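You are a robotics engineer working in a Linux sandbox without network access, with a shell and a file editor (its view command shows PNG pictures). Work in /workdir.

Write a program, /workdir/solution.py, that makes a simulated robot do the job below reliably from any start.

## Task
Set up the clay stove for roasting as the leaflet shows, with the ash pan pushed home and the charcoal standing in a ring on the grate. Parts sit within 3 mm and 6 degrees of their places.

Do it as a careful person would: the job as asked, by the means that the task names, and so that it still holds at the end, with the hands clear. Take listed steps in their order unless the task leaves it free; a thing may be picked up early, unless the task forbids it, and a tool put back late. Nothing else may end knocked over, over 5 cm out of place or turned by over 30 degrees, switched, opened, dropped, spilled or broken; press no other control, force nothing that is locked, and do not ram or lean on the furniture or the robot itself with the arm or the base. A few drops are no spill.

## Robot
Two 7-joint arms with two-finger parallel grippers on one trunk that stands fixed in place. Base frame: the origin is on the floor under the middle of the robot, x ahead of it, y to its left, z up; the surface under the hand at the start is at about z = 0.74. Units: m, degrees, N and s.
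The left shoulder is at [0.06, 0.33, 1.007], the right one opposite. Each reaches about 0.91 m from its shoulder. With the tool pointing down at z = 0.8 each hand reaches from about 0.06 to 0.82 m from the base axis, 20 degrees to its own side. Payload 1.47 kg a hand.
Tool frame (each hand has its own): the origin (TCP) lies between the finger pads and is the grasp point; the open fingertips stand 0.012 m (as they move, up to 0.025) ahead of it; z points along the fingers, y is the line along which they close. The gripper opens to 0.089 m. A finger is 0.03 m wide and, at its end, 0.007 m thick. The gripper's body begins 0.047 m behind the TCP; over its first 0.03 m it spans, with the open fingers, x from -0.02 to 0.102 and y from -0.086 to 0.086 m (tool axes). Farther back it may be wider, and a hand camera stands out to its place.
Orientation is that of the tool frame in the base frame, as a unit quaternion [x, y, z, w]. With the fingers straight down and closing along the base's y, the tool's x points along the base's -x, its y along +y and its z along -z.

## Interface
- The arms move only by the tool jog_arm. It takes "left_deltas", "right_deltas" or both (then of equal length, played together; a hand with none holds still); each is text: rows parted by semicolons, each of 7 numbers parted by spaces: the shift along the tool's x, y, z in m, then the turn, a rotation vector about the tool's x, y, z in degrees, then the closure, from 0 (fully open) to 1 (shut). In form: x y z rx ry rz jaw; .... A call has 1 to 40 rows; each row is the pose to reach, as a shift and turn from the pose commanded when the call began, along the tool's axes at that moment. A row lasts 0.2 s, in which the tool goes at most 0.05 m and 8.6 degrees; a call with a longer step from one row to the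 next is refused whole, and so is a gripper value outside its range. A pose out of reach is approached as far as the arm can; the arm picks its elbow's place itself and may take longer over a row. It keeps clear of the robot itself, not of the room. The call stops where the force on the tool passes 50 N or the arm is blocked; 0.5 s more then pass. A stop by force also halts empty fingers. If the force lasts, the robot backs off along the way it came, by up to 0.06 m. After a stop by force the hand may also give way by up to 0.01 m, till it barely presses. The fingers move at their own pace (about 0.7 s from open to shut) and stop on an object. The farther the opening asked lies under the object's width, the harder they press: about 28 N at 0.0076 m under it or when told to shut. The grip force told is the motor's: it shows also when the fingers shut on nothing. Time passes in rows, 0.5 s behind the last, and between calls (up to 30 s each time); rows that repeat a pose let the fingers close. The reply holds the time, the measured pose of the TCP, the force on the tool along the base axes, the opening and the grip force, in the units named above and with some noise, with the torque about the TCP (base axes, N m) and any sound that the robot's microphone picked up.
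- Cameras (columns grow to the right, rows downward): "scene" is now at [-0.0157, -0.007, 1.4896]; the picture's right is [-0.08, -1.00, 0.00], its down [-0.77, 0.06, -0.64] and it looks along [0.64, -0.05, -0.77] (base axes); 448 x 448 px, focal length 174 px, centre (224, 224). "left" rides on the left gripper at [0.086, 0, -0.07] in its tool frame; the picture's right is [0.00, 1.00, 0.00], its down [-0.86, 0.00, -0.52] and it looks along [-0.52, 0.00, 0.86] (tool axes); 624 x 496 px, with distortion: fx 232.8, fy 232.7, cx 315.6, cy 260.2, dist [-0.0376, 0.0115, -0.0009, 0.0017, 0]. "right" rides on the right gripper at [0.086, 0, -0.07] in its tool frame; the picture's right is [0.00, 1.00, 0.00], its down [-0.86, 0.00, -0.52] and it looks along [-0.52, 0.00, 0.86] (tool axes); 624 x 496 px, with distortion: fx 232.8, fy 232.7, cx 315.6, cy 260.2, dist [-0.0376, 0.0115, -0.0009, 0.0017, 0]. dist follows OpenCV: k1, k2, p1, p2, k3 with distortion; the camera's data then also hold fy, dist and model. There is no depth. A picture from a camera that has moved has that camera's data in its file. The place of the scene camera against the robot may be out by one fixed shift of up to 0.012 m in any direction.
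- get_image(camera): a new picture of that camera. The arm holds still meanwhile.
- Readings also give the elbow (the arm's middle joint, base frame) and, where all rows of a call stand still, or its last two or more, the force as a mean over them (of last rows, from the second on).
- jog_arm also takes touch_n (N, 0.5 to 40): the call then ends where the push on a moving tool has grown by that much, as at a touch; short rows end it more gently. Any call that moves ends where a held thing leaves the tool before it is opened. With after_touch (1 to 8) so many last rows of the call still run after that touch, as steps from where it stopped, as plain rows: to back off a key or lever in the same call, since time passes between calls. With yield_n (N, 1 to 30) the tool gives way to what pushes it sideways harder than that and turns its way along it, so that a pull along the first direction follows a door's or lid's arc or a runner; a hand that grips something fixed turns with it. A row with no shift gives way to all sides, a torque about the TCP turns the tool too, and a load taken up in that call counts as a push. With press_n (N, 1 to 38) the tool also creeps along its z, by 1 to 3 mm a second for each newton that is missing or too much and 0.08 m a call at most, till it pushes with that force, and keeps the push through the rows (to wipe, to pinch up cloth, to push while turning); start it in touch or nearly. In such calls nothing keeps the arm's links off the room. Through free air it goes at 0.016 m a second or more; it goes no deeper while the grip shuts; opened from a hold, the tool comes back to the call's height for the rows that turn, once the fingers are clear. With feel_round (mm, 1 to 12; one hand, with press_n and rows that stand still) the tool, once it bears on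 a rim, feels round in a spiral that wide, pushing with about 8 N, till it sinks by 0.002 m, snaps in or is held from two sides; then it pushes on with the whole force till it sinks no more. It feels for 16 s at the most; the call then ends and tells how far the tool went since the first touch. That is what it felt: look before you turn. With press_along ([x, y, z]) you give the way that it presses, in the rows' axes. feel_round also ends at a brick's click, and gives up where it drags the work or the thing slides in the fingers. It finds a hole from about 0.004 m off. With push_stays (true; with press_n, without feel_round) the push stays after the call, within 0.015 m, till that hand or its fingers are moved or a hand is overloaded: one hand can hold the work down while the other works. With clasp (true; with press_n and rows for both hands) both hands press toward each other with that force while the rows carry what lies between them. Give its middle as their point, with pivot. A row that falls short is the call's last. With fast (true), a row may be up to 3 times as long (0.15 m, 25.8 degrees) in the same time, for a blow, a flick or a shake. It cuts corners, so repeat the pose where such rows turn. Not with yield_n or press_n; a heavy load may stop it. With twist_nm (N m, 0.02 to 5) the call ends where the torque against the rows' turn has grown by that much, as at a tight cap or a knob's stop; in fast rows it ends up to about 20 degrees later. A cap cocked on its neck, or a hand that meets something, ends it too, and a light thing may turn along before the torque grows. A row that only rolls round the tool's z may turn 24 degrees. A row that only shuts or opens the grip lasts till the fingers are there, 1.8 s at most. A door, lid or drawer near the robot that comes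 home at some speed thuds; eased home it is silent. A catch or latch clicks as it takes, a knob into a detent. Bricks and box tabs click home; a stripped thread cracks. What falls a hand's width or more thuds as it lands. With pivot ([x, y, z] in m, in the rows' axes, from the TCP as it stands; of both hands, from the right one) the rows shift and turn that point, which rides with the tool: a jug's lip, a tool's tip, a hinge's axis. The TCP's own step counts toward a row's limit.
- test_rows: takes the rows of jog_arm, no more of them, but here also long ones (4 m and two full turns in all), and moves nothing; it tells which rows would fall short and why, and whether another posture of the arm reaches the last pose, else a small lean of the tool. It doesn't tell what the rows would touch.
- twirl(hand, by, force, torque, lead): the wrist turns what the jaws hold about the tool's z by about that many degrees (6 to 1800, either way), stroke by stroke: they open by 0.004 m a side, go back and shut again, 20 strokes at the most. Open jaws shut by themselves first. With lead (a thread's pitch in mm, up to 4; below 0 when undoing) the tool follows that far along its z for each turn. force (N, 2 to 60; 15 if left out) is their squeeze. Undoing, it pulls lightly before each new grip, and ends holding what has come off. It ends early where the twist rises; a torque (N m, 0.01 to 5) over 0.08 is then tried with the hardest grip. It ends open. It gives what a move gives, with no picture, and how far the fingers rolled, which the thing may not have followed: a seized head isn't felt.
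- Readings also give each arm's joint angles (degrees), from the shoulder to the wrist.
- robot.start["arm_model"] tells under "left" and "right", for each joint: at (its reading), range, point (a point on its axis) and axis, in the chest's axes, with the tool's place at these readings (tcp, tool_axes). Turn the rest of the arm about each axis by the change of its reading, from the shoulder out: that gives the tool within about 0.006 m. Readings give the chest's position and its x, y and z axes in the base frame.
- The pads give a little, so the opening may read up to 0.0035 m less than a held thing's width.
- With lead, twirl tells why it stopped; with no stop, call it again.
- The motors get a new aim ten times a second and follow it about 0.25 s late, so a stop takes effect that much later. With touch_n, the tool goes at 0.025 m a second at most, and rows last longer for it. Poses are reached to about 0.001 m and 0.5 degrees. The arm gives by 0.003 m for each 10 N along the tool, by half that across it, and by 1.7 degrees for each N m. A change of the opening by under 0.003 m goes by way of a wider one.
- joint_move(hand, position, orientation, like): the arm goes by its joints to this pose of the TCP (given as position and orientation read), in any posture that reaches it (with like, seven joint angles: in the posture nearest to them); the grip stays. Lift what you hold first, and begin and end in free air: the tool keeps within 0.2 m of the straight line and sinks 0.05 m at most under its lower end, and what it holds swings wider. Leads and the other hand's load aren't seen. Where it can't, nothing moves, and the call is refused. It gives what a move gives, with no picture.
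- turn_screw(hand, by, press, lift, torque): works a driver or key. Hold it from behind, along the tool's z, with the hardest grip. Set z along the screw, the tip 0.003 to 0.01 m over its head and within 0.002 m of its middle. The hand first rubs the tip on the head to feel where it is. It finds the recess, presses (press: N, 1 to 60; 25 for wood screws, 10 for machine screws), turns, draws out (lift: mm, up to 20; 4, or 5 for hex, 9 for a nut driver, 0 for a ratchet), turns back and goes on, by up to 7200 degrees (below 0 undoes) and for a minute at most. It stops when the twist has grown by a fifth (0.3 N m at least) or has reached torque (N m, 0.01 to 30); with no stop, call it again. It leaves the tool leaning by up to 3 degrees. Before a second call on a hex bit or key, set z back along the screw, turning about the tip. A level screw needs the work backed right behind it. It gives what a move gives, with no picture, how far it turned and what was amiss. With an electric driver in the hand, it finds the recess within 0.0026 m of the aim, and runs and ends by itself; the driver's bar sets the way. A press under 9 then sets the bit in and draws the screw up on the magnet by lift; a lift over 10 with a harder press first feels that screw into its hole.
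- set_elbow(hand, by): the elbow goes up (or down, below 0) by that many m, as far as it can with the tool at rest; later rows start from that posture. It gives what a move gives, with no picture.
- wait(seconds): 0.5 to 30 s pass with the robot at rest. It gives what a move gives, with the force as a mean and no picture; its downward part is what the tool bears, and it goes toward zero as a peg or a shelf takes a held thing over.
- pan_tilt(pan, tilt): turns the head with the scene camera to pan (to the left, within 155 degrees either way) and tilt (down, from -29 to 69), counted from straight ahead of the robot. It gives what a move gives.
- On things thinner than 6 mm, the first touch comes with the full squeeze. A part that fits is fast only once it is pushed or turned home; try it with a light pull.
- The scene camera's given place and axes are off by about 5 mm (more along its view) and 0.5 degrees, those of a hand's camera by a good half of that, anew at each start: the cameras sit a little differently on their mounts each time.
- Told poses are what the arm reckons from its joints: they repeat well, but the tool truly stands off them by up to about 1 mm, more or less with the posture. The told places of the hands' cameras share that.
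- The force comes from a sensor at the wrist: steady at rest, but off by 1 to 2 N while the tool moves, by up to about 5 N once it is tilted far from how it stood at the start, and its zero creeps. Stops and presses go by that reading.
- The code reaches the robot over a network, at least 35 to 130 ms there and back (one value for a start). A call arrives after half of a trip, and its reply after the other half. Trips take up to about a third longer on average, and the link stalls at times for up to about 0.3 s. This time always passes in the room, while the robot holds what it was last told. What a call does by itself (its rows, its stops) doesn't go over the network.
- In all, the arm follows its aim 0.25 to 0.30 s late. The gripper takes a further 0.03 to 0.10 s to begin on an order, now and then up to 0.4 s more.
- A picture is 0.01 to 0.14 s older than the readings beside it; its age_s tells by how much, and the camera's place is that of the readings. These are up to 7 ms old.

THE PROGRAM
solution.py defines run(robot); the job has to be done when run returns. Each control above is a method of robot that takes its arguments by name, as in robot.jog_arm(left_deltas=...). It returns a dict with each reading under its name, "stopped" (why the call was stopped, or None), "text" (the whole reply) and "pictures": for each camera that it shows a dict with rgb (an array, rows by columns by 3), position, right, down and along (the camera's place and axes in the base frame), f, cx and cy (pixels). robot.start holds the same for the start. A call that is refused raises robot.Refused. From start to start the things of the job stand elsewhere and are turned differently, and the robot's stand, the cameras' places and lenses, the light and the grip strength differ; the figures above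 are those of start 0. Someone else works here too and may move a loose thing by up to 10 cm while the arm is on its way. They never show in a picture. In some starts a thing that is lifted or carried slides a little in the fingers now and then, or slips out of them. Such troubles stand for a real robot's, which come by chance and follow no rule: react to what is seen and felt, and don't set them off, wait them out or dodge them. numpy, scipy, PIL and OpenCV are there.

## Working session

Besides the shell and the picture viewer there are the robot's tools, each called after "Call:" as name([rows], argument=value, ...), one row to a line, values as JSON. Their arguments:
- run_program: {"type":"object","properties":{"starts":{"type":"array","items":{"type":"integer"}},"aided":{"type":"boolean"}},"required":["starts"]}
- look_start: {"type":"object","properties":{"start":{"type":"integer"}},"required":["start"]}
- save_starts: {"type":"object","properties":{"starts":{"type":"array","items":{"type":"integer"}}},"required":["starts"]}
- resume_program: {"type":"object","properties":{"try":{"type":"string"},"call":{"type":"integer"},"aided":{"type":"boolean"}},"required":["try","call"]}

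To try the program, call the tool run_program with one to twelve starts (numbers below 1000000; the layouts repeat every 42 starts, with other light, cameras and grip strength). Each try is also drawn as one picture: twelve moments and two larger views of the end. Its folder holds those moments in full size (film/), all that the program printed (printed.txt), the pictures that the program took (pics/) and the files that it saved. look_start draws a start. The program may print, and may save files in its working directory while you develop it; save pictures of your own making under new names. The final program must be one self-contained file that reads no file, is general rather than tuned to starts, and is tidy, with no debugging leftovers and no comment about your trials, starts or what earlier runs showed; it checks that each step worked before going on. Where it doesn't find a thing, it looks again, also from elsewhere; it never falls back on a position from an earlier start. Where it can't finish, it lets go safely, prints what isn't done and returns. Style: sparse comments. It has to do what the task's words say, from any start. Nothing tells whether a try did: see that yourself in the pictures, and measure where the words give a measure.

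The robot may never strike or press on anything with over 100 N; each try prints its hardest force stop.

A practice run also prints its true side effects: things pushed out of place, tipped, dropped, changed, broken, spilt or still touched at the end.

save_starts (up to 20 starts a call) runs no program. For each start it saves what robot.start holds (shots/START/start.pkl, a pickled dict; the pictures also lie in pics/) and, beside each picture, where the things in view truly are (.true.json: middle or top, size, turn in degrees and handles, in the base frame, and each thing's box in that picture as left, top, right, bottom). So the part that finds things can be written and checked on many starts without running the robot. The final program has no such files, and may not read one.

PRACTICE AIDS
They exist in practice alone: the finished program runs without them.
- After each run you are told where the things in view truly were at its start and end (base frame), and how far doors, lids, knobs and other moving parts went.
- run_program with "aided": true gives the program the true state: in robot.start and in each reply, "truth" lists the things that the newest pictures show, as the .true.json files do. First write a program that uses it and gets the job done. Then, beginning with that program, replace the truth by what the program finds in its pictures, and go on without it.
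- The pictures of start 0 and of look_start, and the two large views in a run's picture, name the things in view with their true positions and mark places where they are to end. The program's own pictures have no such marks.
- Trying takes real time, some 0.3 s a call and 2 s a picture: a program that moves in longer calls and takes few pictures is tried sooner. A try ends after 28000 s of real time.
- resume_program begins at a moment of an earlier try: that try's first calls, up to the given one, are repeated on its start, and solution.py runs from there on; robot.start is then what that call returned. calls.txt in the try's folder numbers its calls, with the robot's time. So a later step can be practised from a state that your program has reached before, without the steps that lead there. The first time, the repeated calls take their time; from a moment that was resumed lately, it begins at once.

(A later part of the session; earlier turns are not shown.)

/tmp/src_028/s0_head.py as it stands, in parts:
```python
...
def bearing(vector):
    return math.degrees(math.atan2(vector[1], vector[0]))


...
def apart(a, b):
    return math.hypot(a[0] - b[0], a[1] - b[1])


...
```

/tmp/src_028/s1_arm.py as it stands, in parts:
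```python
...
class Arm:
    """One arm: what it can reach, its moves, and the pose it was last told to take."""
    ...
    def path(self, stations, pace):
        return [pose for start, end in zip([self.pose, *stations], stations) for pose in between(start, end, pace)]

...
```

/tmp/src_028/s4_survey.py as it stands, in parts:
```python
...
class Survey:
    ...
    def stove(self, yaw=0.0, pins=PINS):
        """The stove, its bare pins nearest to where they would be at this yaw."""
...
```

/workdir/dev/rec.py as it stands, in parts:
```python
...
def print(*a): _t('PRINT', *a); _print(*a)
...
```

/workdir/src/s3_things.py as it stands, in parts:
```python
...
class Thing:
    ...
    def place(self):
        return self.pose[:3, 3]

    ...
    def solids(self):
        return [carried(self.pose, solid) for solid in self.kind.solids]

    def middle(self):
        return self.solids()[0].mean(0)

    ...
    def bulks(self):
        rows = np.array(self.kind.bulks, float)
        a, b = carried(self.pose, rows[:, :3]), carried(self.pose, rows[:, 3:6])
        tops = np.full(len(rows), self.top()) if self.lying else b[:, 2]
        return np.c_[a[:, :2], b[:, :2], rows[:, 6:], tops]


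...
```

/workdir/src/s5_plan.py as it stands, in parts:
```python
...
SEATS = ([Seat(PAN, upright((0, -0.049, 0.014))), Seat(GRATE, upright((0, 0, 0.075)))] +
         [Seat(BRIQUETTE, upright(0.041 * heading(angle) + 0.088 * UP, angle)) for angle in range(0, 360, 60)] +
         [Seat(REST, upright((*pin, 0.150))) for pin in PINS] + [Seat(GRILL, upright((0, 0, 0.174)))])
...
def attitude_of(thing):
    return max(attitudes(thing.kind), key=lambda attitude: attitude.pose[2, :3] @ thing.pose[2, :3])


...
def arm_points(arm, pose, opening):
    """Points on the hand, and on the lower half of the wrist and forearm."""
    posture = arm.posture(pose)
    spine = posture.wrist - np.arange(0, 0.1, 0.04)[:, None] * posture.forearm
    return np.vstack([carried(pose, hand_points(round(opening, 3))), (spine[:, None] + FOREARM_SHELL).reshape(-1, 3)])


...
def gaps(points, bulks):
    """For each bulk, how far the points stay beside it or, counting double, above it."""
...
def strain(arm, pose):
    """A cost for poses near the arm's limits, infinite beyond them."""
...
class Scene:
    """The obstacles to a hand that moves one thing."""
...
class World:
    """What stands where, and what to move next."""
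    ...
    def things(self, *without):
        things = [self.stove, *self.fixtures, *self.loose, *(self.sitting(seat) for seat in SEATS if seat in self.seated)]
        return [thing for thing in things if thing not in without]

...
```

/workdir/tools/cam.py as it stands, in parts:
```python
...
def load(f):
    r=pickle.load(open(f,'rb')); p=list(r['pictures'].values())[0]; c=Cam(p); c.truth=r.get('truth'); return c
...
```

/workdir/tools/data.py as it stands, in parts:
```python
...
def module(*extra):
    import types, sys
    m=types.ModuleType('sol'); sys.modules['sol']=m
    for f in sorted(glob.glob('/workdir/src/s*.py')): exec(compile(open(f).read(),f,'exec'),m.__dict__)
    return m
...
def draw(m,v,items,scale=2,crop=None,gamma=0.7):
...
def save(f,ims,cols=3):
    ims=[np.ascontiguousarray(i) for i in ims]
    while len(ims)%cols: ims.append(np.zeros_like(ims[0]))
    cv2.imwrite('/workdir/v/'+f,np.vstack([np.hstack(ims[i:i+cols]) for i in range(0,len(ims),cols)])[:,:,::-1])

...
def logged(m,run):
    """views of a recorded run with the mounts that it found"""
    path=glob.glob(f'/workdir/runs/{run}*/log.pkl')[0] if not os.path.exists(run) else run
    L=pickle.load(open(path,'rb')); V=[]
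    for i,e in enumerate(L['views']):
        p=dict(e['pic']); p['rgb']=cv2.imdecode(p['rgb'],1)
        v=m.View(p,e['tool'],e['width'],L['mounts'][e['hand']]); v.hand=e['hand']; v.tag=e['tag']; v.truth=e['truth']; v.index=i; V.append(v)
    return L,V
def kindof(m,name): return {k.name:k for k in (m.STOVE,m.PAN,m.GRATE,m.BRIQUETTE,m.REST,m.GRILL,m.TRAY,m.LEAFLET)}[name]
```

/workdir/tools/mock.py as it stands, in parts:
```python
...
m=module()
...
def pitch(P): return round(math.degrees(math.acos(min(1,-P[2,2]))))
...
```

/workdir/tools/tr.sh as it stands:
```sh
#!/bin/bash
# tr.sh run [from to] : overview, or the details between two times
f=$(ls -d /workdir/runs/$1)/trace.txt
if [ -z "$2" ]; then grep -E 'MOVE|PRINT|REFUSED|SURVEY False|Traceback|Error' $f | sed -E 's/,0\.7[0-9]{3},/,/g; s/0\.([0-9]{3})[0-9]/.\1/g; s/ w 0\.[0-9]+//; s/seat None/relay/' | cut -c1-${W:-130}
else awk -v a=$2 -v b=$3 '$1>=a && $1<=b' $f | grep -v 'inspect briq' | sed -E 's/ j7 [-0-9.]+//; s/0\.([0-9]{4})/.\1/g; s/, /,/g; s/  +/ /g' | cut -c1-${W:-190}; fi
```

```bash
cd /workdir; python tools/final.py 031; for s in 8 23 35 5; do echo == $s; grep -E "PRINT|MOVE briq|INJECT|NO MOVE|MOVE stove" runs/031_start$s/trace.txt | cut -c1-150; done
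```

```text
031_start23 11 pan [-0.4 -1.1  0. ] grate 0.0 briq 1.3 rest 0.7 grill -1.0 yaw 1 tilt 180
031_start35 11 pan [ 0.7 -0.2  0. ] grate 1.0 briq 1.6 rest 0.7 grill -1.0 yaw 0 tilt 180
031_start5 11 pan [-1.1 -0.   0. ] grate 0.0 briq 1.9 rest 0.5 grill -1.0 yaw 0 tilt 180
031_start8 7 pan [-0.2 -0.4  0. ] grate 1.4 briq 2.0 rest -1.0 grill -1.0 yaw 1 tilt 180
== 8
 170.9 MOVE briquette  left (0.5622,0.2253,0.7400,51.4) -> (0.5869,0.0464,0.8280,61.9) seat 3 pitch 0 w 0.031 cost 0.7 0.1s
 187.1 INJECT drop
 189.1 PRINT Looking again, as a thing slipped out (injected).
 212.6 MOVE briquette  left (0.7454,0.1518,0.7400,-7.1) -> (0.5057,0.0426,0.8280,-118.0) seat 6 pitch 15 w 0.031 cost 1.2 0.1s
 248.4 MOVE briquette  left (0.4375,0.2812,0.7400,0.1) -> (0.5683,0.0110,0.8280,-58.0) seat 2 pitch 0 w 0.031 cost 0.7 0.1s
 264.3 INJECT drop
 266.3 PRINT Looking again, as a thing slipped out (injected).
 291.4 MOVE briquette  left (0.4285,0.3841,0.7400,51.9) -> (0.5684,0.0092,0.8280,62.0) seat 2 pitch 0 w 0.031 cost 0.7 0.1s
 315.7 INJECT drop
 317.9 PRINT Looking again, as a thing slipped out (injected).
 367.8 MOVE briquette  left (0.5487,0.4196,0.7450,1.4) -> (0.5686,0.0093,0.8280,-118.0) seat 2 pitch 0 w 0.031 cost 0.7 0.1s
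 389.8 INJECT drop
 391.8 PRINT Looking again, as a thing slipped out (injected).
 440.4 MOVE briquette LYING left (0.5513,0.2067,0.7554,122.3) -> (0.4300,0.2403,0.7554,90.0) seat None pitch 30 w 0.036 cost 3.4 0.2s
 484.4 MOVE briquette LYING left (0.4300,0.2403,0.7554,90.0) -> (0.4300,0.2428,0.7400,60.0) seat None pitch 55 w 0.035 cost 2.0 0.2s
 518.4 MOVE briquette  left (0.4300,0.2428,0.7400,60.0) -> (0.5875,0.0451,0.8280,2.0) seat 3 pitch 15 w 0.031 cost 1.2 0.1s
 547.5 MOVE briquette LYING left (0.5783,0.4468,0.7604,84.5) -> (0.6288,0.3291,0.7604,150.0) seat None pitch 0 w 0.055 cost 2.6 0.1s
 583.6 MOVE briquette LYING left (0.6288,0.3291,0.7604,150.0) -> (0.6300,0.3428,0.7450,0.0) seat None pitch 45 w 0.035 cost 3.1 0.2s
 623.0 MOVE briquette  left (0.6300,0.3428,0.7450,0.0) -> (0.5271,0.0087,0.8280,-178.0) seat 7 pitch 0 w 0.031 cost 1.5 0.1s
 632.9 PRINT Looking again, as the briquette is not where it was.
 659.2 MOVE briquette  left (0.5831,0.3678,0.7450,6.6) -> (0.5273,0.0075,0.8280,2.0) seat 7 pitch 0 w 0.031 cost 2.2 0.1s
 696.5 MOVE briquette LYING left (0.6171,0.4432,0.7604,15.3) -> (0.6575,0.4177,0.7604,180.0) seat None pitch 0 w 0.055 cost 1.4 0.1s
 734.6 MOVE briquette LYING left (0.6575,0.4177,0.7604,180.0) -> (0.6550,0.4177,0.7450,60.0) seat None pitch 55 w 0.035 cost 2.9 0.2s
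 771.4 MOVE briquette  left (0.6550,0.4177,0.7450,60.0) -> (0.5243,0.0795,0.8280,1.9) seat 5 pitch 0 w 0.031 cost 2.2 0.1s
 801.9 MOVE briquette LYING left (0.3898,0.5400,0.7554,104.3) -> (0.3800,0.3677,0.7400,90.0) seat None pitch 55 w 0.035 cost 3.5 0.1s
 818.9 PRINT Looking again, as the left arm stopped short.
 848.6 MOVE briquette LYING left (0.3903,0.5402,0.7554,104.2) -> (0.3800,0.3677,0.7400,90.0) seat None pitch 45 w 0.035 cost 3.9 0.1s
 891.7 MOVE briquette  left (0.3800,0.3677,0.7400,90.0) -> (0.5658,0.0799,0.8280,-178.1) seat 4 pitch 0 w 0.031 cost 2.1 0.1s
 927.4 NO MOVE
 927.4 PRINT Looking again, as there is no way on with the briquette.
 952.4 NO MOVE
 960.7 PRINT Not in place: 1 briquette, 3 pot rest, 1 grill
== 23
 186.8 MOVE briquette  left (0.6111,0.2447,0.7400,19.4) -> (0.6543,0.1185,0.8280,146.8) seat 4 pitch 15 w 0.031 cost 1.2 0.1s
 203.2 INJECT drop
 205.8 PRINT Looking again, as a thing slipped out (injected).
 232.5 MOVE briquette  left (0.5365,0.2593,0.7400,5.7) -> (0.6156,0.0579,0.8280,-153.2) seat 2 pitch 0 w 0.031 cost 0.7 0.1s
 254.3 INJECT drop
 256.9 PRINT Looking again, as a thing slipped out (injected).
 306.4 MOVE briquette  left (0.3676,0.1648,0.7400,-1.3) -> (0.5813,0.0806,0.8280,-33.1) seat 7 pitch 0 w 0.031 cost 0.7 0.1s
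 331.9 INJECT drop
 334.1 PRINT Looking again, as a thing slipped out (injected).
 386.6 MOVE briquette  left (0.5270,0.4175,0.7450,44.0) -> (0.6204,0.1399,0.8280,26.9) seat 5 pitch 0 w 0.031 cost 0.7 0.1s
 413.7 INJECT drop
 416.1 PRINT Looking again, as a thing slipped out (injected).
 490.2 MOVE briquette  left (0.3908,0.4620,0.7400,32.4) -> (0.5814,0.0804,0.8280,-93.2) seat 7 pitch 0 w 0.031 cost 0.7 0.1s
 534.1 MOVE briquette  left (0.6039,0.6128,0.7400,50.6) -> (0.6215,0.1417,0.8280,-33.1) seat 5 pitch 0 w 0.031 cost 0.7 0.1s
 566.8 MOVE briquette LYING left (0.6762,0.2105,0.7554,37.5) -> (0.6938,0.3749,0.7604,120.0) seat None pitch 15 w 0.036 cost 3.0 0.2s
 604.0 MOVE briquette LYING left (0.6938,0.3749,0.7604,120.0) -> (0.7050,0.3737,0.7450,30.0) seat None pitch 55 w 0.035 cost 2.2 0.1s
 641.9 MOVE briquette  left (0.7050,0.3737,0.7450,30.0) -> (0.6524,0.0779,0.8280,26.7) seat 3 pitch 0 w 0.031 cost 0.8 0.1s
 674.4 MOVE briquette LYING left (0.5220,0.3782,0.7604,108.1) -> (0.5800,0.3737,0.7450,60.0) seat None pitch 35 w 0.035 cost 4.9 0.1s
 713.8 MOVE briquette  left (0.5800,0.3737,0.7450,60.0) -> (0.5832,0.1221,0.8280,-93.1) seat 6 pitch 0 w 0.031 cost 1.6 0.1s
 746.7 MOVE briquette LYING left (0.4853,0.4017,0.7604,83.4) -> (0.5300,0.3712,0.7604,90.0) seat None pitch 15 w 0.055 cost 1.8 0.1s
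 782.1 MOVE briquette LYING left (0.5300,0.3712,0.7604,90.0) -> (0.5300,0.3737,0.7450,30.0) seat None pitch 55 w 0.035 cost 2.9 0.1s
 817.6 MOVE briquette  left (0.5300,0.3737,0.7450,30.0) -> (0.6172,0.0600,0.8280,26.8) seat 2 pitch 0 w 0.031 cost 1.6 0.1s
 851.9 MOVE briquette LYING left (0.3975,0.3972,0.7554,89.7) -> (0.3800,0.3987,0.7400,90.0) seat None pitch 55 w 0.035 cost 2.6 0.1s
 889.6 MOVE briquette  left (0.3800,0.3987,0.7400,90.0) -> (0.6542,0.1179,0.8280,-33.2) seat 4 pitch 0 w 0.031 cost 1.7 0.1s
1031.4 PRINT The stove is set up.
== 35
 228.8 MOVE briquette  left (0.3726,0.2767,0.7400,7.0) -> (0.5113,0.0989,0.8280,-177.8) seat 3 pitch 0 w 0.031 cost 1.1 0.2s
 244.8 INJECT drop
 246.9 PRINT Looking again, as a thing slipped out (injected).
 272.0 MOVE briquette  left (0.4144,0.3463,0.7400,-11.4) -> (0.5141,0.0259,0.8280,-57.8) seat 7 pitch 0 w 0.031 cost 0.7 0.1s
 295.7 INJECT drop
 297.8 PRINT Looking again, as a thing slipped out (injected).
 349.5 MOVE briquette  left (0.6136,0.3926,0.7450,13.2) -> (0.5336,0.0624,0.8280,-57.8) seat 2 pitch 0 w 0.031 cost 0.7 0.1s
 375.4 INJECT drop
 377.5 PRINT Looking again, as a thing slipped out (injected).
 428.6 MOVE briquette  left (0.5372,0.4344,0.7450,-10.4) -> (0.5338,0.0626,0.8280,122.2) seat 2 pitch 0 w 0.031 cost 0.7 0.1s
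 453.5 INJECT drop
 455.9 PRINT Looking again, as a thing slipped out (injected).
 525.7 MOVE briquette  left (0.7799,0.3053,0.7450,4.4) -> (0.5142,0.0262,0.8280,-57.8) seat 7 pitch 15 w 0.031 cost 1.3 0.0s
 565.7 MOVE briquette  left (0.4158,0.4520,0.7400,40.0) -> (0.5115,0.0988,0.8280,62.2) seat 3 pitch 0 w 0.031 cost 1.0 0.1s
 581.6 PRINT Looking again, as a thing slipped out of the left hand.
 648.8 MOVE briquette LYING left (0.4482,0.1981,0.7554,114.3) -> (0.7050,0.0480,0.7554,-90.0) seat None pitch 52 w 0.036 cost 8.0 0.5s
 696.7 MOVE briquette LYING right (0.7050,0.0480,0.7554,-90.0) -> (0.7050,0.0205,0.7400,90.0) seat None pitch 55 w 0.035 cost 2.6 0.2s
 720.6 PRINT Looking again, as a thing slipped out of the right hand.
 793.1 MOVE briquette  left (0.7030,0.0163,0.7400,4.3) -> (0.4508,0.0485,0.8280,-115.0) seat 5 pitch 15 w 0.031 cost 1.2 0.1s
 832.7 MOVE briquette LYING left (0.4598,0.3523,0.7604,9.3) -> (0.3800,0.3456,0.7400,90.0) seat None pitch 45 w 0.035 cost 2.8 0.1s
 870.8 MOVE briquette  left (0.3800,0.3456,0.7400,90.0) -> (0.5097,0.0909,0.8280,125.0) seat 3 pitch 0 w 0.031 cost 1.1 0.1s
 905.3 MOVE briquette LYING left (0.5345,0.4611,0.7554,90.7) -> (0.5550,0.3956,0.7450,60.0) seat None pitch 55 w 0.035 cost 3.3 0.1s
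 941.0 MOVE briquette  left (0.5550,0.3956,0.7450,60.0) -> (0.5326,0.0580,0.8280,65.1) seat 2 pitch 0 w 0.031 cost 2.3 0.1s
 949.9 PRINT Looking again, as the briquette is not where it was.
 979.5 MOVE briquette  left (0.5437,0.3818,0.7450,-4.1) -> (0.4680,0.0858,0.8280,-115.0) seat 4 pitch 0 w 0.031 cost 2.2 0.1s
1018.4 MOVE briquette LYING left (0.3237,0.4473,0.7554,83.0) -> (0.3800,0.2937,0.7554,90.0) seat None pitch 15 w 0.055 cost 2.1 0.1s
1053.9 MOVE briquette LYING left (0.3800,0.2937,0.7554,90.0) -> (0.3800,0.2962,0.7400,90.0) seat None pitch 55 w 0.035 cost 2.7 0.1s
1090.0 MOVE briquette  left (0.3800,0.2962,0.7400,90.0) -> (0.5316,0.0571,0.8280,125.0) seat 2 pitch 0 w 0.031 cost 1.8 0.1s
1122.2 MOVE briquette LYING left (0.3753,0.4819,0.7554,40.8) -> (0.3800,0.3462,0.7400,90.0) seat None pitch 45 w 0.035 cost 3.7 0.0s
1158.7 MOVE briquette  left (0.3800,0.3462,0.7400,90.0) -> (0.4744,0.0166,0.8280,-174.9) seat 6 pitch 0 w 0.031 cost 2.0 0.1s
1307.8 PRINT The stove is set up.
== 5
  26.6 MOVE briquette  left (0.5896,0.4589,0.7400,27.1) -> (0.4300,0.4743,0.7400,0.0) seat None pitch 15 w 0.031 cost 0.8 1.4s
  68.7 MOVE stove  left (0.6092,0.3073,0.7400,-178.1) -> (0.6350,0.2400,0.7400,-178.1) seat None pitch 0 w 0.024 cost 0.0 2.4s
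  89.8 MOVE briquette  left (0.5368,0.5318,0.7450,39.8) -> (0.4050,0.5743,0.7400,0.0) seat None pitch 0 w 0.031 cost 0.5 1.0s
 140.6 PRINT Looking again, as the fingers met something over the ash pan.
 257.6 MOVE briquette  left (0.7572,0.3573,0.7400,4.1) -> (0.6587,0.2281,0.8280,13.0) seat 4 pitch 15 w 0.031 cost 2.8 0.1s
 287.5 MOVE briquette  left (0.4577,0.3725,0.7400,9.9) -> (0.6419,0.2989,0.8280,-167.1) seat 6 pitch 0 w 0.031 cost 0.7 0.1s
 302.9 INJECT drop
 304.9 PRINT Looking again, as a thing slipped out (injected).
 330.9 MOVE briquette  left (0.3836,0.3885,0.7400,7.5) -> (0.6030,0.2885,0.8280,12.9) seat 7 pitch 0 w 0.031 cost 0.8 0.1s
 354.1 INJECT drop
 356.1 PRINT Looking again, as a thing slipped out (injected).
 405.6 MOVE briquette  left (0.4054,0.5754,0.7400,-0.5) -> (0.6425,0.2970,0.8280,12.8) seat 6 pitch 0 w 0.031 cost 0.7 0.1s
 428.7 INJECT drop
 430.9 PRINT Looking again, as a thing slipped out (injected).
 478.1 MOVE briquette  left (0.5711,0.6827,0.7450,9.9) -> (0.5906,0.2492,0.8280,-107.1) seat 2 pitch 0 w 0.031 cost 0.7 0.1s
 501.0 INJECT drop
 503.0 PRINT Looking again, as a thing slipped out (injected).
 573.3 MOVE briquette LYING left (0.4994,0.3885,0.7554,140.3) -> (0.4438,0.3477,0.7554,-120.0) seat None pitch 15 w 0.036 cost 2.0 0.1s
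 615.1 MOVE briquette LYING left (0.4438,0.3477,0.7554,-120.0) -> (0.4300,0.3489,0.7400,60.0) seat None pitch 55 w 0.035 cost 2.0 0.1s
 651.8 MOVE briquette  left (0.4300,0.3489,0.7400,60.0) -> (0.6427,0.2972,0.8280,72.9) seat 6 pitch 0 w 0.031 cost 0.7 0.1s
 682.8 MOVE briquette LYING left (0.4807,0.4398,0.7554,-24.3) -> (0.4800,0.4239,0.7400,60.0) seat None pitch 55 w 0.035 cost 2.6 0.1s
 716.7 MOVE briquette  left (0.4800,0.4239,0.7400,60.0) -> (0.5902,0.2498,0.8280,-167.0) seat 2 pitch 0 w 0.031 cost 0.7 0.1s
 748.5 MOVE briquette LYING left (0.3968,0.5419,0.7554,73.7) -> (0.4188,0.5251,0.7554,120.0) seat None pitch 0 w 0.036 cost 1.1 0.1s
 770.0 PRINT Looking again, as a thing slipped out of the left hand.
 864.8 MOVE briquette LYING left (0.3017,0.5220,0.7554,15.1) -> (0.3938,0.5003,0.7554,120.0) seat None pitch 15 w 0.036 cost 1.7 0.1s
 900.0 PRINT Looking again, as a thing slipped out of the left hand.
 990.7 MOVE briquette LYING left (0.3668,0.5457,0.7554,107.5) -> (0.3800,0.5488,0.7400,90.0) seat None pitch 55 w 0.035 cost 2.6 0.1s
1037.0 MOVE briquette  left (0.3800,0.5488,0.7400,90.0) -> (0.6185,0.2192,0.8280,132.9) seat 3 pitch 0 w 0.031 cost 1.6 0.1s
1069.3 MOVE briquette LYING left (0.3780,0.7008,0.7554,-0.6) -> (0.3800,0.6988,0.7400,0.0) seat None pitch 55 w 0.035 cost 2.3 0.1s
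1106.4 MOVE briquette  left (0.3800,0.6988,0.7400,0.0) -> (0.6023,0.2881,0.8280,-107.0) seat 7 pitch 0 w 0.031 cost 1.6 0.1s
1136.1 MOVE briquette LYING left (0.5226,0.7949,0.7554,91.2) -> (0.5800,0.6513,0.7604,-90.0) seat None pitch 0 w 0.036 cost 1.9 0.1s
1175.0 MOVE briquette LYING left (0.5800,0.6513,0.7604,-90.0) -> (0.5800,0.6238,0.7450,0.0) seat None pitch 55 w 0.035 cost 2.9 0.1s
1211.7 MOVE briquette  left (0.5800,0.6238,0.7450,0.0) -> (0.6705,0.2670,0.8280,132.9) seat 5 pitch 0 w 0.031 cost 1.6 0.1s
1381.9 PRINT The stove is set up.
```

```bash
cd /workdir && echo == 8; bash tools/tr.sh 031_start8 801 822 | cut -c1-230; echo == 5; bash tools/tr.sh 031_start5 68 175 | grep -v "travel\|view" | cut -c1-230;  echo == 35; bash tools/tr.sh 031_start35 648 722 | cut -c1-230; grep SURVEY runs/031_start35/trace.txt | cut -c1-50
```

```text
== 8
 801.9 #404 travel l [.5459,.0934,1.0255] w .0887 F [-0.2,-0.1,-0.3] M [-0.01,-0.04,0.02] 
 801.9 view 100 l inspect
 801.9 fit see_stove stove (.5458,.0451,.7400,-58.0) 1.00 d [-0.3,-0.0,0.0] -0.0
 801.9 MOVE briquette LYING left (.3898,.5400,.7554,104.3) -> (.3800,.3677,.7400,90.0) seat None pitch 55 w 0.035 cost 3.5 0.1s
 803.3 #406 grip l [0.546,.0937,1.0254] w .0507 F [-0.1,0.1,-0.2] M [-0.03,-0.02,0.01] 
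 806.5 #407 travel l [.3769,.5943,1.0251] w .0507 F [0.1,0.3,-0.5] M [-0.08,-0.02,-0.02] 
 808.2 #408 slide l [.3766,.5949,.9734] w .0507 F [0.2,0.1,-0.4] M [-0.06,0.01,-0.02] 
 815.0 #409 probe l [.3758,.5949,.8187] w .0507 F [0.2,0.1,-0.4] M [-0.06,0.0,-0.03] 
 815.0 view 101 l take
 815.0 fit take briquette (.3909,.5413,.7553,104.2) 1.00 d [0.1,-1.4,1.0] -0.0
 818.9 #411 probe l [.3793,.6026,0.789] w .0507 F [0.3,0.3,-0.5] M [-0.08,0.01,-0.05] stopped in row 6 (left hand): the arm was blocked (forearm on something outside); the commanded pose is 
 818.9 PRINT Looking again,as the left arm stopped short.
 821.5 #412 slide l [.3788,.6023,1.0251] w .0507 F [0.1,0.1,-0.6] M [-0.06,-0.01,-0.02] 
== 5
 68.7 #32 slide l [.4299,.4782,1.0255] w 0.038 F [0.0,-0.1,-0.5] M [0.0,0.01,-0.01] 
 68.7 MOVE stove left (.6092,.3073,.7400,-178.1) -> (.6350,.2400,.7400,-178.1) seat None pitch 0 w 0.024 cost 0.0 2.4s
 72.5 #33 grip l [0.43,.4781,1.0252] w .0399 F [-0.1,-0.3,-0.5] M [0.03,-0.01,0.01] 
 77.0 #35 slide l [.5212,.3041,.9445] w .0399 F [0.5,0.0,0.0] M [0.0,0.08,0.0] 
 77.0 fit see_stove stove (.6092,.3082,.7400,-178.0) 0.91 d [-0.1,-0.9,0.0] 0.2
 79.9 #37 probe l [.5213,.3054,.8947] w .0399 F [0.1,-0.1,0.0] M [0.02,0.02,0.0] 
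 81.1 #38 grip l [.5221,.3053,.8949] w .0251 F [2.8,-0.4,0.2] M [0.05,-0.23,-0.15] 
 83.7 #39 drag l [.5476,.2392,.8951] w .0277 F [-4.2,8.7,3.8] M [0.34,-0.36,0.86] 
 85.1 #40 grip l [.5474,.2394,.8951] w .0399 F [0.2,-0.1,-0.1] M [0.02,0.02,0.0] 
 86.9 #41 slide l [.5489,.2325,1.0249] w .0399 F [0.6,-0.1,0.0] M [0.03,0.1,0.0] 
 88.2 #42 grip l [0.549,.2324,1.0251] w .0889 F [0.4,-0.2,0.2] M [0.04,0.06,0.0] 
 89.8 MOVE briquette left (.5368,.5318,.7450,39.8) -> (.4050,.5743,.7400,0.0) seat None pitch 0 w 0.031 cost 0.5 1.0s
 92.1 #45 grip l [.6229,.1933,1.0252] w .0467 F [-0.1,-0.6,0.3] M [0.08,-0.01,0.0] 
 96.1 #47 slide l [.5367,.5317,.9692] w .0467 F [0.0,-0.3,0.5] M [0.04,0.01,-0.01] 
 101.3 #48 probe l [0.537,.5315,.8558] w .0467 F [0.1,-0.1,-0.3] M [0.02,0.01,0.0] 
 101.3 fit take briquette (.5369,.5312,.7450,40.9) 0.97 d [-0.2,-0.5,0.0] 1.0
 101.3 fit take briquette (.5372,.5306,.7450,52.4) 0.77 d [-0.8,-1.0,0.0] -7.4
 101.3 fit take briquette (.5369,.5323,.7450,23.7) 0.66 d [0.3,0.5,0.0] 3.9
 104.0 #50 probe l [0.537,.5319,.8062] w .0467 F [-0.3,-0.6,0.0] M [0.1,-0.06,0.0] 
 105.6 #51 grip l [0.537,.5319,.8065] w .0312 F [-0.3,-0.8,0.0] M [0.13,-0.06,0.0] 
 108.0 #52 slide l [.5373,.5311,1.0251] w .0312 F [0.3,-0.2,-0.5] M [0.04,0.04,-0.01] 
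 117.3 #54 probe l [.4049,.5748,.8506] w .0312 F [0.3,0.0,-0.4] M [0.0,0.06,0.01] 
 120.3 #55 probe l [.4053,.5746,.8013] w .0312 F [0.1,-0.2,-0.4] M [0.04,0.0,0.01] TOUCH
 121.5 #56 grip l [.4053,.5746,.8013] w 0.038 F [-0.2,-0.3,-0.3] M [0.04,-0.02,0.0] 
 123.8 #57 slide l [.4046,.5742,1.0251] w 0.038 F [0.7,-0.1,-0.6] M [0.02,0.1,-0.01] 
 123.8 MOVE ash pan left (.7319,.5465,.7450,-89.8) -> (.6198,.3067,.7540,-167.1) seat 0 pitch 28 w 0.018 cost 1.3 0.9s
 125.7 #58 grip l [.4047,.5742,1.0249] w .0338 F [0.0,0.1,0.1] M [0.0,0.0,0.0] 
 131.6 #60 slide l [.6478,.5456,.9766] w .0338 F [0.2,0.1,0.3] M [-0.03,0.06,0.0] 
 138.1 #61 probe l [.6482,.5464,.8294] w .0338 F [0.4,-0.2,0.3] M [0.02,0.08,0.02] 
 138.1 fit take ash pan (.7306,.5469,.7450,-89.8) 0.92 d [-0.4,-1.2,0.0] -0.0
 140.6 #63 probe l [.6468,.5467,0.794] w .0338 F [0.3,0.1,0.2] M [-0.01,0.06,0.01] TOUCH
 140.6 PRINT Looking again,as the fingers met something over the ash pan.
 143.3 #64 slide l [.6466,.5468,1.0251] w .0338 F [0.5,0.0,0.1] M [-0.01,0.1,0.01] 
 145.3 #65 grip l [.6467,.5469,1.0252] w .0889 F [0.2,-0.1,0.4] M [0.01,0.08,0.02] 
 164.2 SURVEY True stov(0.630,0.259,-167) tray(0.604,-0.018,88) tray(0.663,0.629,90) leaf(0.871,0.040,-90) ash (0.703,0.564,-91) grat(0.750,0.674,30) gril(0.637,-0.015,171) pot (0.472,-0.076
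 164.2 MOVE ash pan left (.7031,.5635,.7450,-90.7) -> (.6195,.3067,.7540,-167.2) seat 0 pitch 28 w 0.018 cost 1.8 1.0s
 174.4 #82 grip l [.2797,0.494,1.0802] w .0346 F [0.3,-0.2,-0.3] M [0.03,0.04,0.0] 
== 35
 648.8 #349 travel l [0.48,0.015,1.0251] w .0888 F [1.1,-0.1,-0.7] M [0.04,0.16,0.08] 
 648.8 view 113 l inspect
 648.8 fit see_stove stove (.4932,.0610,.7400,2.2) 1.00 d [1.0,-1.6,0.0] 0.1
 648.8 SURVEY True stov(0.493,0.061,2) tray(0.607,-0.351,85) tray(0.634,0.351,95) leaf(0.874,-0.298,-90) gril(0.653,-0.355,85) pot (0.649,-0.106,-6) pot (0.562,-0.170,-3) pot (0.380,-0.203,-
 648.8 MOVE briquette LYING left (.4482,.1981,.7554,114.3) -> (.7050,.0480,.7554,-90.0) seat None pitch 52 w 0.036 cost 8.0 0.5s
 657.2 #351 grip l [.4808,.0158,1.025] w .0516 F [1.3,-0.4,-0.6] M [0.07,0.19,0.11] 
 662.2 #352 travel l [.4554,.1842,1.0255] w .0516 F [-0.3,0.1,-0.8] M [-0.13,-0.14,-0.04] 
 663.2 #353 slide l [0.455,.1842,.9751] w .0516 F [-0.3,0.0,-0.6] M [-0.08,-0.12,-0.03] 
 670.6 #354 probe l [.4541,.1841,.8256] w .0516 F [-0.2,0.0,-0.7] M [-0.1,-0.11,-0.05] 
 670.6 view 114 l take
 670.6 fit take briquette (.4484,.1981,.7558,115.5) 1.00 d [-0.4,0.1,0.0] -0.0
 673.4 #356 probe l [.4544,.1846,.7752] w .0516 F [-0.1,0.1,-0.5] M [-0.08,-0.09,-0.07] 
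 675.2 #357 grip l [.4543,.1847,.7753] w 0.036 F [-0.2,0.3,-0.4] M [-0.1,-0.1,-0.06] 
 677.9 #358 slide l [.4541,.1843,1.0247] w 0.036 F [-0.3,0.2,-1.1] M [-0.1,-0.11,-0.05] 
 680.4 #359 travel l [.7051,0.033,1.0253] w 0.036 F [-0.5,0.4,-0.9] M [-0.11,-0.11,-0.01] 
 689.1 #360 probe l [.7043,.0328,.8247] w 0.036 F [-0.1,0.0,-0.8] M [-0.06,-0.07,-0.07] 
 692.2 #361 probe l [.7043,.0326,.7753] w 0.036 F [-0.3,0.1,-0.2] M [-0.1,-0.06,-0.05] TOUCH
 693.3 #362 grip l [.7043,.0326,.7752] w .0427 F [-0.3,0.3,-0.5] M [-0.1,-0.08,-0.04] 
 696.7 #363 slide l [.7053,.0323,1.0251] w .0427 F [-0.5,0.2,-0.4] M [-0.09,-0.1,-0.02] 
 696.7 MOVE briquette LYING right (.7050,.0480,.7554,-90.0) -> (.7050,.0205,.7400,90.0) seat None pitch 55 w 0.035 cost 2.6 0.2s
 700.5 #364 travel l [0.28,.4939,1.0801] w .0427 F [0.7,0.2,-0.5] M [-0.05,0.1,-0.02] 
 701.7 #365 grip r [.2807,-0.494,1.0807] w .0509 F [-0.2,-0.2,0.1] M [0.04,-0.03,0.02] 
 706.1 #366 travel r [.7048,-.0083,1.0254] w .0509 F [-0.5,-2.0,-0.9] M [0.34,-0.13,-0.01] 
 707.2 #367 slide r [.7046,-.0085,.9746] w .0509 F [-0.3,-1.9,-1.0] M [0.35,-0.12,0.01] 
 714.0 #368 probe r [.7047,-.0086,.8189] w .0509 F [-0.6,-2.0,-1.1] M [0.37,-0.13,-0.03] 
 714.0 view 115 r take
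 714.0 fit take briquette (.7041,.0466,.7555,-89.7) 1.00 d [-0.1,-0.9,1.4] 0.0
 716.8 #370 probe r [.7044,-0.01,.7696] w .0509 F [-0.7,-2.3,-1.2] M [0.41,-0.15,-0.05] 
 718.6 #371 grip r [.7044,-.0101,.7696] w 0.036 F [-0.7,-2.1,-1.0] M [0.37,-0.15,-0.04] 
 720.6 #372 slide r [.7056,-.0095,.9149] w 0.0 F [-0.1,-1.8,1.5] M [0.15,-0.09,0.01] stopped in row 7 (right hand): the held thing left the tool; the commanded pose is now the measured one
 720.6 PRINT Looking again,as a thing slipped out of the right hand.
 721.6 #373 grip r [.7037,-.0098,0.909] w .0161 F [-0.4,-2.2,-1.0] M [0.36,-0.12,-0.01] 
  26.5 SURVEY True stov(0.492,0.061,2) tray(0.607,
 272.0 SURVEY True stov(0.492,0.061,2) tray(0.607,
 349.5 SURVEY True stov(0.493,0.061,2) tray(0.607,
 428.6 SURVEY True stov(0.493,0.061,2) tray(0.607,
 525.7 SURVEY True stov(0.492,0.061,2) tray(0.607,
 611.7 SURVEY False stov(0.492,0.061,2) tray(0.606
 648.8 SURVEY True stov(0.493,0.061,2) tray(0.607,
 754.8 SURVEY False stov(0.492,0.052,5) tray(0.607
 793.1 SURVEY True stov(0.492,0.052,5) tray(0.607,
 979.5 SURVEY True stov(0.492,0.052,5) tray(0.607,
```

```bash
cd /workdir && grep -h "blocked" runs/*/trace.txt | cut -c1-220; grep -l "blocked" runs/*/trace.txt; python - <<'EOF'
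import pickle
L=pickle.load(open('runs/031_start35/log.pkl','rb'))
for i in range(111,126):
    v=L['views'][i]; print(i,v['hand'],v['tag'],[(t['centre'],t['yaw']) for t in v['truth'] if t['name']=='clay stove'])
EOF
bash tools/tr.sh 031_start35 720 756 | cut -c1-200;  grep -n "#411" runs/031_start8/trace.txt
```

```text
  96.2    #43 probe l [0.381, -0.3672, 0.7974] w 0.0562 F [-1.3, -0.2, -0.5] M [0.09, -0.13, 0.1] j7 -55.5 stopped in row 6 (left hand): the arm was blocked (forearm on something outside); the commanded pose is now the m
 185.4    #78 probe l [0.3794, -0.3645, 0.7951] w 0.0562 F [-1.2, 0.0, -0.8] M [0.05, -0.12, 0.1] j7 -55.6 stopped in row 5 (left hand): the arm was blocked (forearm on something outside); the commanded pose is now the m
 296.7    #129 probe l [0.3788, -0.363, 0.7954] w 0.0562 F [-1.7, -0.2, -0.6] M [0.06, -0.16, 0.13] j7 -54.9 stopped in row 5 (left hand): the arm was blocked; the commanded pose is now the measured one
 407.9    #179 probe l [0.3784, -0.3651, 0.7952] w 0.0562 F [-0.8, 0.3, -0.9] M [0.0, -0.09, 0.06] j7 -55.0 stopped in row 6 (left hand): the arm was blocked; the commanded pose is now the measured one
 540.8    #246 probe l [0.3812, -0.3681, 0.7971] w 0.0562 F [-0.1, -0.1, -1.6] M [0.01, -0.05, 0.02] j7 -55.3 stopped in row 6 (left hand): the arm was blocked (forearm on something outside); the commanded pose is now th
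 818.9    #411 probe l [0.3793, 0.6026, 0.789] w 0.0507 F [0.3, 0.3, -0.5] M [-0.08, 0.01, -0.05] j7 -145.0 stopped in row 6 (left hand): the arm was blocked (forearm on something outside); the commanded pose is now the 
runs/022_start24/trace.txt
runs/031_start8/trace.txt
111 right survey [([0.493, 0.062, 0.821], 2.0)]
112 right survey [([0.493, 0.062, 0.821], 2.0)]
113 left inspect [([0.493, 0.062, 0.821], 2.0)]
114 left take [([0.493, 0.062, 0.821], 2.0)]
115 right take [([0.492, 0.053, 0.821], 5.0)]
116 left survey [([0.492, 0.053, 0.821], 5.0)]
117 left survey [([0.492, 0.053, 0.821], 5.0)]
118 left survey [([0.492, 0.053, 0.821], 5.0)]
119 left survey [([0.492, 0.053, 0.821], 5.0)]
120 right survey [([0.492, 0.053, 0.821], 5.0)]
121 right survey [([0.492, 0.053, 0.821], 5.0)]
122 right survey [([0.492, 0.053, 0.821], 5.0)]
123 right survey [([0.492, 0.053, 0.821], 5.0)]
124 left inspect [([0.492, 0.053, 0.821], 5.0)]
125 left survey [([0.492, 0.053, 0.821], 5.0)]
 720.6 #372 slide r [.7056,-.0095,.9149] w 0.0 F [-0.1,-1.8,1.5] M [0.15,-0.09,0.01] stopped in row 7 (right hand): the held thing left the tool; the commanded pose is now the measured one
 720.6 PRINT Looking again,as a thing slipped out of the right hand.
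 721.6 #373 grip r [.7037,-.0098,0.909] w .0161 F [-0.4,-2.2,-1.0] M [0.36,-0.12,-0.01] 
 723.1 #374 slide r [.7046,-.0094,1.0181] w .0161 F [-0.5,-2.2,-1.9] M [0.47,-0.14,-0.03] 
 726.7 #375 travel r [.2797,-0.494,1.0802] w .0161 F [-0.1,-0.4,0.2] M [0.08,-0.02,0.02] 
 727.9 #376 grip l [.2802,.4941,1.08] w .0888 F [0.5,0.0,-0.3] M [-0.04,0.06,-0.02] 
 730.0 #377 travel l [.3708,.1781,1.0551] w .0888 F [0.3,0.2,-0.3] M [-0.07,0.0,-0.04] 
 730.0 view 116 l survey
 733.0 #379 travel l [.6945,.0784,1.0603] w .0888 F [0.6,0.0,-0.6] M [-0.03,0.01,-0.03] 
 733.0 view 117 l survey
 734.8 #381 travel l [.6905,.4006,1.0599] w .0888 F [1.0,-0.4,-0.5] M [0.04,0.09,0.02] 
 734.8 view 118 l survey
 737.7 #383 travel l [.2804,.4944,1.08] w .0888 F [0.6,-0.1,-0.2] M [-0.01,0.09,-0.01] 
 737.7 view 119 l survey
 739.3 #385 grip r [.2799,-.4937,1.0802] w .0888 F [-0.7,-0.1,-0.2] M [0.02,-0.09,0.02] 
 741.5 #386 travel r [.3711,-.1783,1.0552] w .0888 F [-0.2,-0.7,0.3] M [0.12,-0.02,0.03] 
 741.5 view 120 r survey
 743.7 #388 travel r [.6955,-.0781,1.0599] w .0888 F [-0.2,-0.8,0.6] M [0.14,0.02,0.04] 
 743.7 view 121 r survey
 746.0 #390 travel r [.6927,-.3987,1.0596] w .0888 F [-0.6,-0.5,1.2] M [0.1,0.02,0.03] 
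 746.0 view 122 r survey
 749.0 #392 travel r [.2807,-.4941,1.0798] w .0888 F [-0.4,-0.1,0.0] M [0.03,-0.06,0.02] 
 749.0 view 123 r survey
 754.8 #394 travel l [.4786,.0071,1.0256] w .0888 F [1.1,-0.5,-0.6] M [0.1,0.15,0.09] 
 754.8 view 124 l inspect
 754.8 fit see_stove stove (.4917,.0522,.7400,5.0) 1.00 d [0.9,-1.6,0.0] -0.1
 754.8 SURVEY False stov(0.492,0.052,5) tray(0.607,-0.352,85) tray(0.634,0.350,95) leaf(0.873,-0.298,-90) gril(0.652,-0.354,86) pot (0.559,-0.169,2) pot (0.649,-0.107,1) pot (0.379,-0.204,-1
539: 818.9    #411 probe l [0.3793, 0.6026, 0.789] w 0.0507 F [0.3, 0.3, -0.5] M [-0.08, 0.01, -0.05] j7 -145.0 stopped in row 6 (left hand): the arm was blocked (forearm on something outside); the commanded pose is now the measured
```

View /workdir/runs/031_start8/film.png

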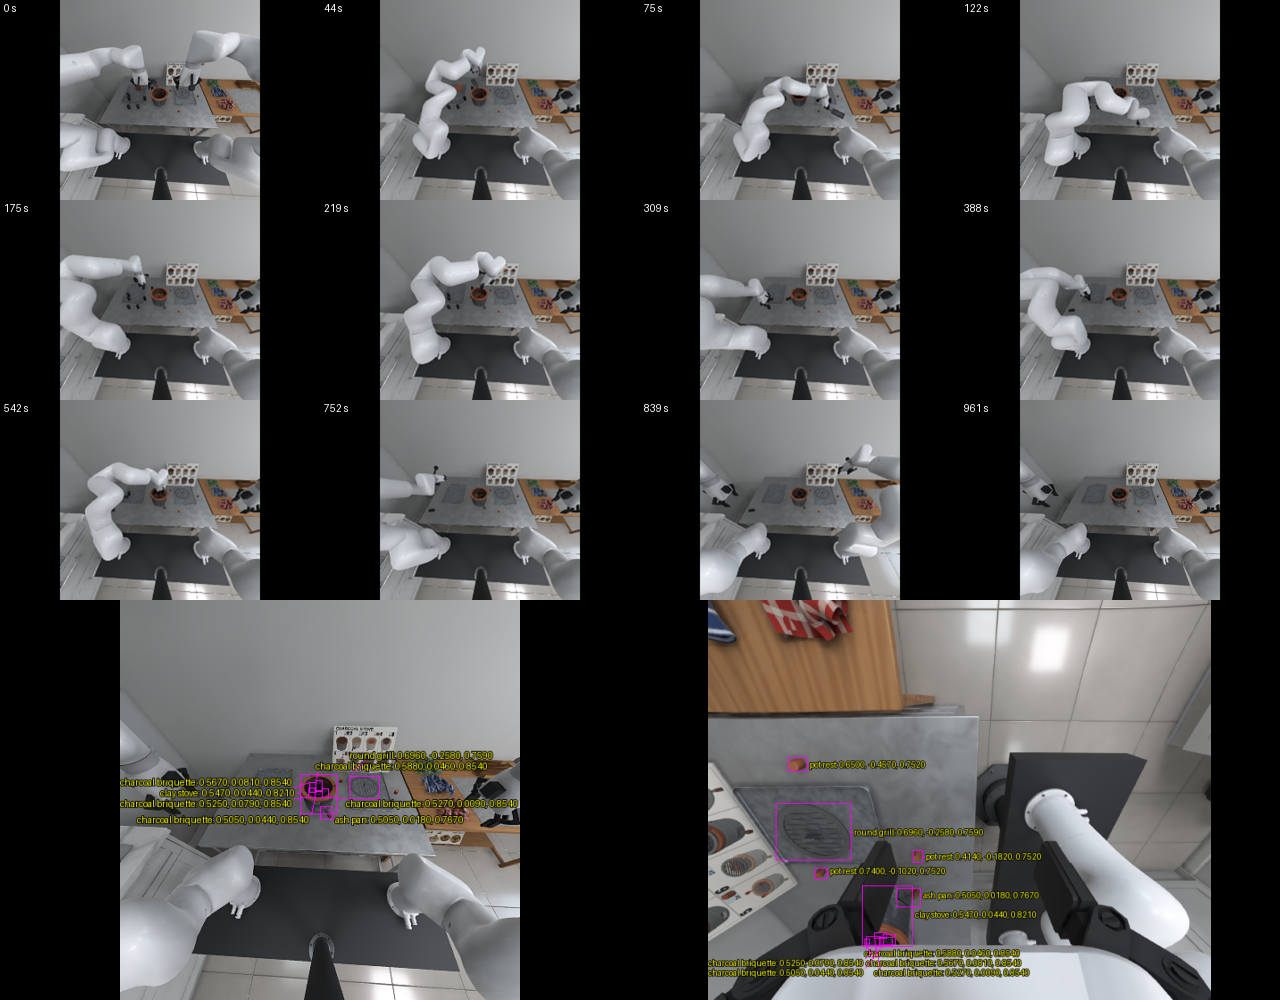

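```bash
cd /workdir && cat > tools/replay.py <<'EOF'
import sys; sys.path.insert(0,'/workdir/tools')
from mock import *
def world(run,i):
    L=pickle.load(open(f'/workdir/runs/{run}/log.pkl','rb')); e=L['moves'][i]
    W=m.World([m.Arm(rb,'left'),m.Arm(rb,'right')])
    for name,pose in e['world']:
        th=m.Thing(kindof(m,name),pose)
        if th.kind is m.STOVE: W.stove=th
        elif th.kind in(m.TRAY,m.LEAFLET): W.fixtures.append(th)
        else: W.loose.append(th)
    W.seated={m.SEATS[k] for k in e['seated']}
    return W,L
if __name__=='__main__':
    W,L=world('031_start8',-1)
    b=[t for t in W.loose if t.kind is m.BRIQUETTE][0]
    print(W.stove.place,b.place,b.middle(),'axis',m.bearing(b.pose[:3,2]),'dist',m.apart(b.middle(),W.stove.place),'dir',m.bearing(b.middle()-W.stove.place))
    sc=m.Scene(W.things(b)); att=m.attitude_of(b)
    for g in att.shifting+att.tipping:
        for arm in W.arms:
            P=b.pose@g.pose; s=m.strain(arm,P)
            if s<9: 
                gp=m.gaps(m.arm_points(arm,P,g.width+m.SPARE),sc.bulks)
                if gp.min()>-.012: print(arm.name,g.width,pitch(P),round(m.bearing(P[:3,2])),'strain %.1f gap %.4f'%(s,gp.min()),sc.bulks[gp.argmin()].round(3))
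    print([ (t.kind.name,t.place.round(3)) for t in W.fixtures])
    for i in range(30):
        W,L=world('031_start35',i)
        for b in W.loose:
            if b.kind is m.BRIQUETTE and b.lying and m.apart(b.middle(),W.stove.place)<.14:
                print(i,'nearest corner',min(m.apart(p,W.stove.place) for p in b.solids()[0]))
        if i==len(L['moves'])-1: break
EOF
python tools/replay.py; python - <<'EOF'
import cv2
im=cv2.imread('/workdir/runs/031_start8/pics/000_scene.png'); cv2.imwrite('/workdir/v/sc8.png',cv2.resize(im,None,fx=2.2,fy=2.2,interpolation=cv2.INTER_CUBIC))
EOF
ls runs/031_start8/film | head -20
```

```text
[0.54642448 0.0435861  0.74      ] [0.59879146 0.14401046 0.75541525] [0.62626821 0.14287993 0.75541525] axis -2.3560968139200287 dist 0.12741383445471027 dir 51.19669177761187
left 0.055 0 178 strain 0.0 gap -0.0106 [0.546 0.044 0.546 0.044 0.011 0.088 0.89 ]
left 0.055 15 -92 strain 0.0 gap -0.0103 [0.546 0.044 0.546 0.044 0.011 0.088 0.89 ]
left 0.055 30 -92 strain 0.0 gap -0.0085 [0.546 0.044 0.546 0.044 0.011 0.088 0.89 ]
left 0.055 42 -92 strain 0.0 gap -0.0049 [0.546 0.044 0.546 0.044 0.011 0.088 0.89 ]
left 0.055 52 -92 strain 0.0 gap -0.0036 [0.546 0.044 0.546 0.044 0.011 0.088 0.89 ]
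left 0.055 0 178 strain 0.0 gap -0.0108 [0.546 0.044 0.546 0.044 0.011 0.088 0.89 ]
left 0.055 15 -92 strain 0.0 gap -0.0103 [0.546 0.044 0.546 0.044 0.011 0.088 0.89 ]
left 0.055 30 -92 strain 0.0 gap -0.0058 [0.546 0.044 0.546 0.044 0.011 0.088 0.89 ]
left 0.055 42 -92 strain 0.0 gap -0.0049 [0.546 0.044 0.546 0.044 0.011 0.088 0.89 ]
left 0.036 0 178 strain 1.5 gap -0.0110 [0.546 0.044 0.546 0.044 0.011 0.088 0.89 ]
left 0.036 15 -2 strain 1.4 gap -0.0109 [0.546 0.044 0.546 0.044 0.011 0.088 0.89 ]
right 0.036 15 -2 strain 1.4 gap -0.0109 [0.546 0.044 0.546 0.044 0.011 0.088 0.89 ]
left 0.036 0 178 strain 0.0 gap -0.0110 [0.546 0.044 0.546 0.044 0.011 0.088 0.89 ]
left 0.036 15 178 strain 0.1 gap -0.0099 [0.546 0.044 0.546 0.044 0.011 0.088 0.89 ]
left 0.036 15 -2 strain 0.0 gap -0.0109 [0.546 0.044 0.546 0.044 0.011 0.088 0.89 ]
right 0.036 15 -2 strain 1.0 gap -0.0109 [0.546 0.044 0.546 0.044 0.011 0.088 0.89 ]
[('tray', array([ 0.671, -0.274,  0.74 ])), ('tray', array([0.67 , 0.376, 0.74 ])), ('leaflet', array([ 0.923, -0.247,  0.74 ]))]
6 nearest corner 0.0884366256167148
7 nearest corner 0.0881784687292846
8 nearest corner 0.09721782914143669
9 nearest corner 0.0957761057523291
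10 nearest corner 0.08849534987082316
00_0s.png
01_44s.png
02_75s.png
03_122s.png
04_175s.png
05_219s.png
06_309s.png
07_388s.png
08_542s.png
09_752s.png
10_839s.png
11_961s.png
```

View /workdir/v/sc8.png

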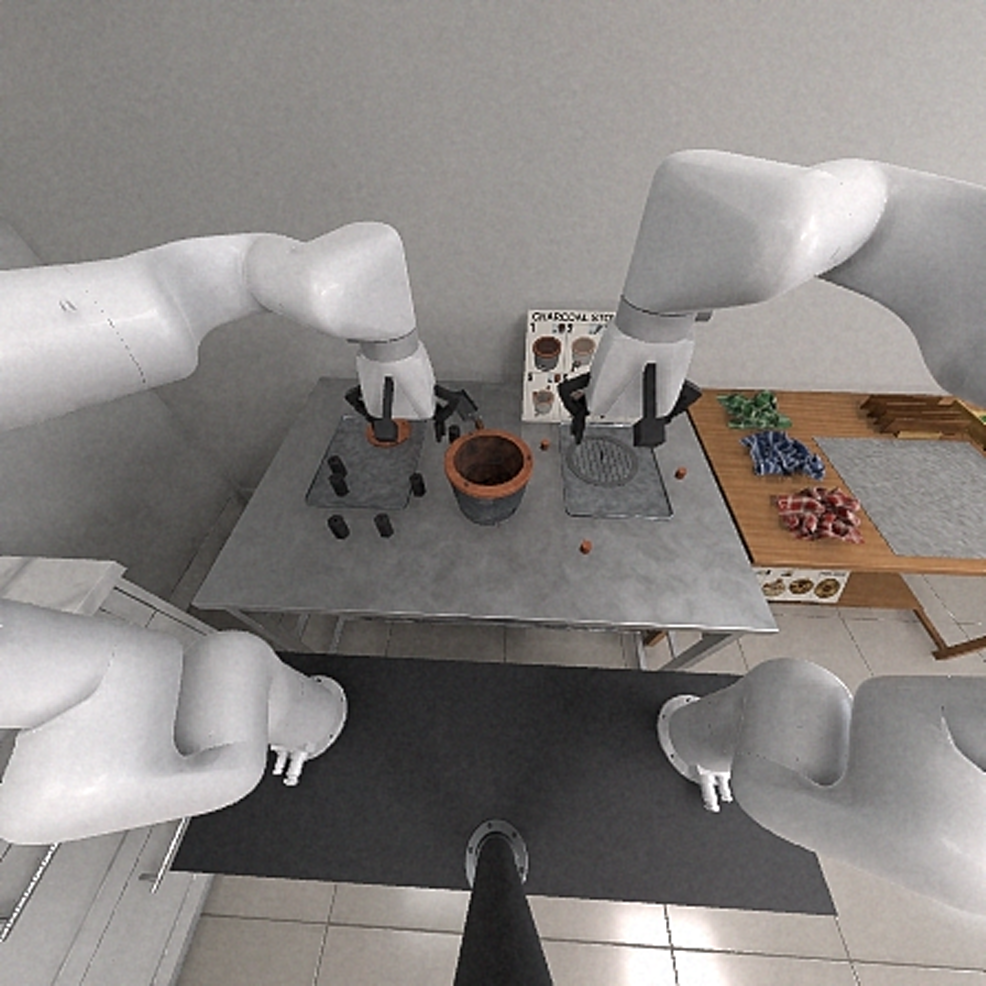

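```bash
cd /workdir && cat runs/031_start8/pics/000_scene.json | head -c 700; echo; python - <<'EOF'
import sys; sys.path.insert(0,'tools')
from data import *
m=module()
L,V=logged(m,'031_start8')
save('left8.png',[draw(m,V[i],[],1,gamma=.9) for i in (3,4,101,0)],2)
for i in (3,4,101,0): print(i,V[i].eye.round(3),V[i].pose[:3,2].round(2))
EOF
```

```text
{"position": [-0.0166, 0.0041, 1.4883], "right": [0.0488, -0.9988, 0.0], "down": [-0.7798, -0.0381, -0.6248], "along": [0.6241, 0.0305, -0.7808], "f": 167.7, "cx": 224.0, "cy": 224.0, "age_s": 0.031}
3 [0.741 0.06  1.156] [-0.1   0.04 -0.99]
4 [0.741 0.4   1.156] [-0.11  0.   -0.99]
101 [0.374 0.6   0.926] [ 0.1  -0.39 -0.92]
0 [0.347 0.166 1.137] [ 0.52  0.   -0.86]
```

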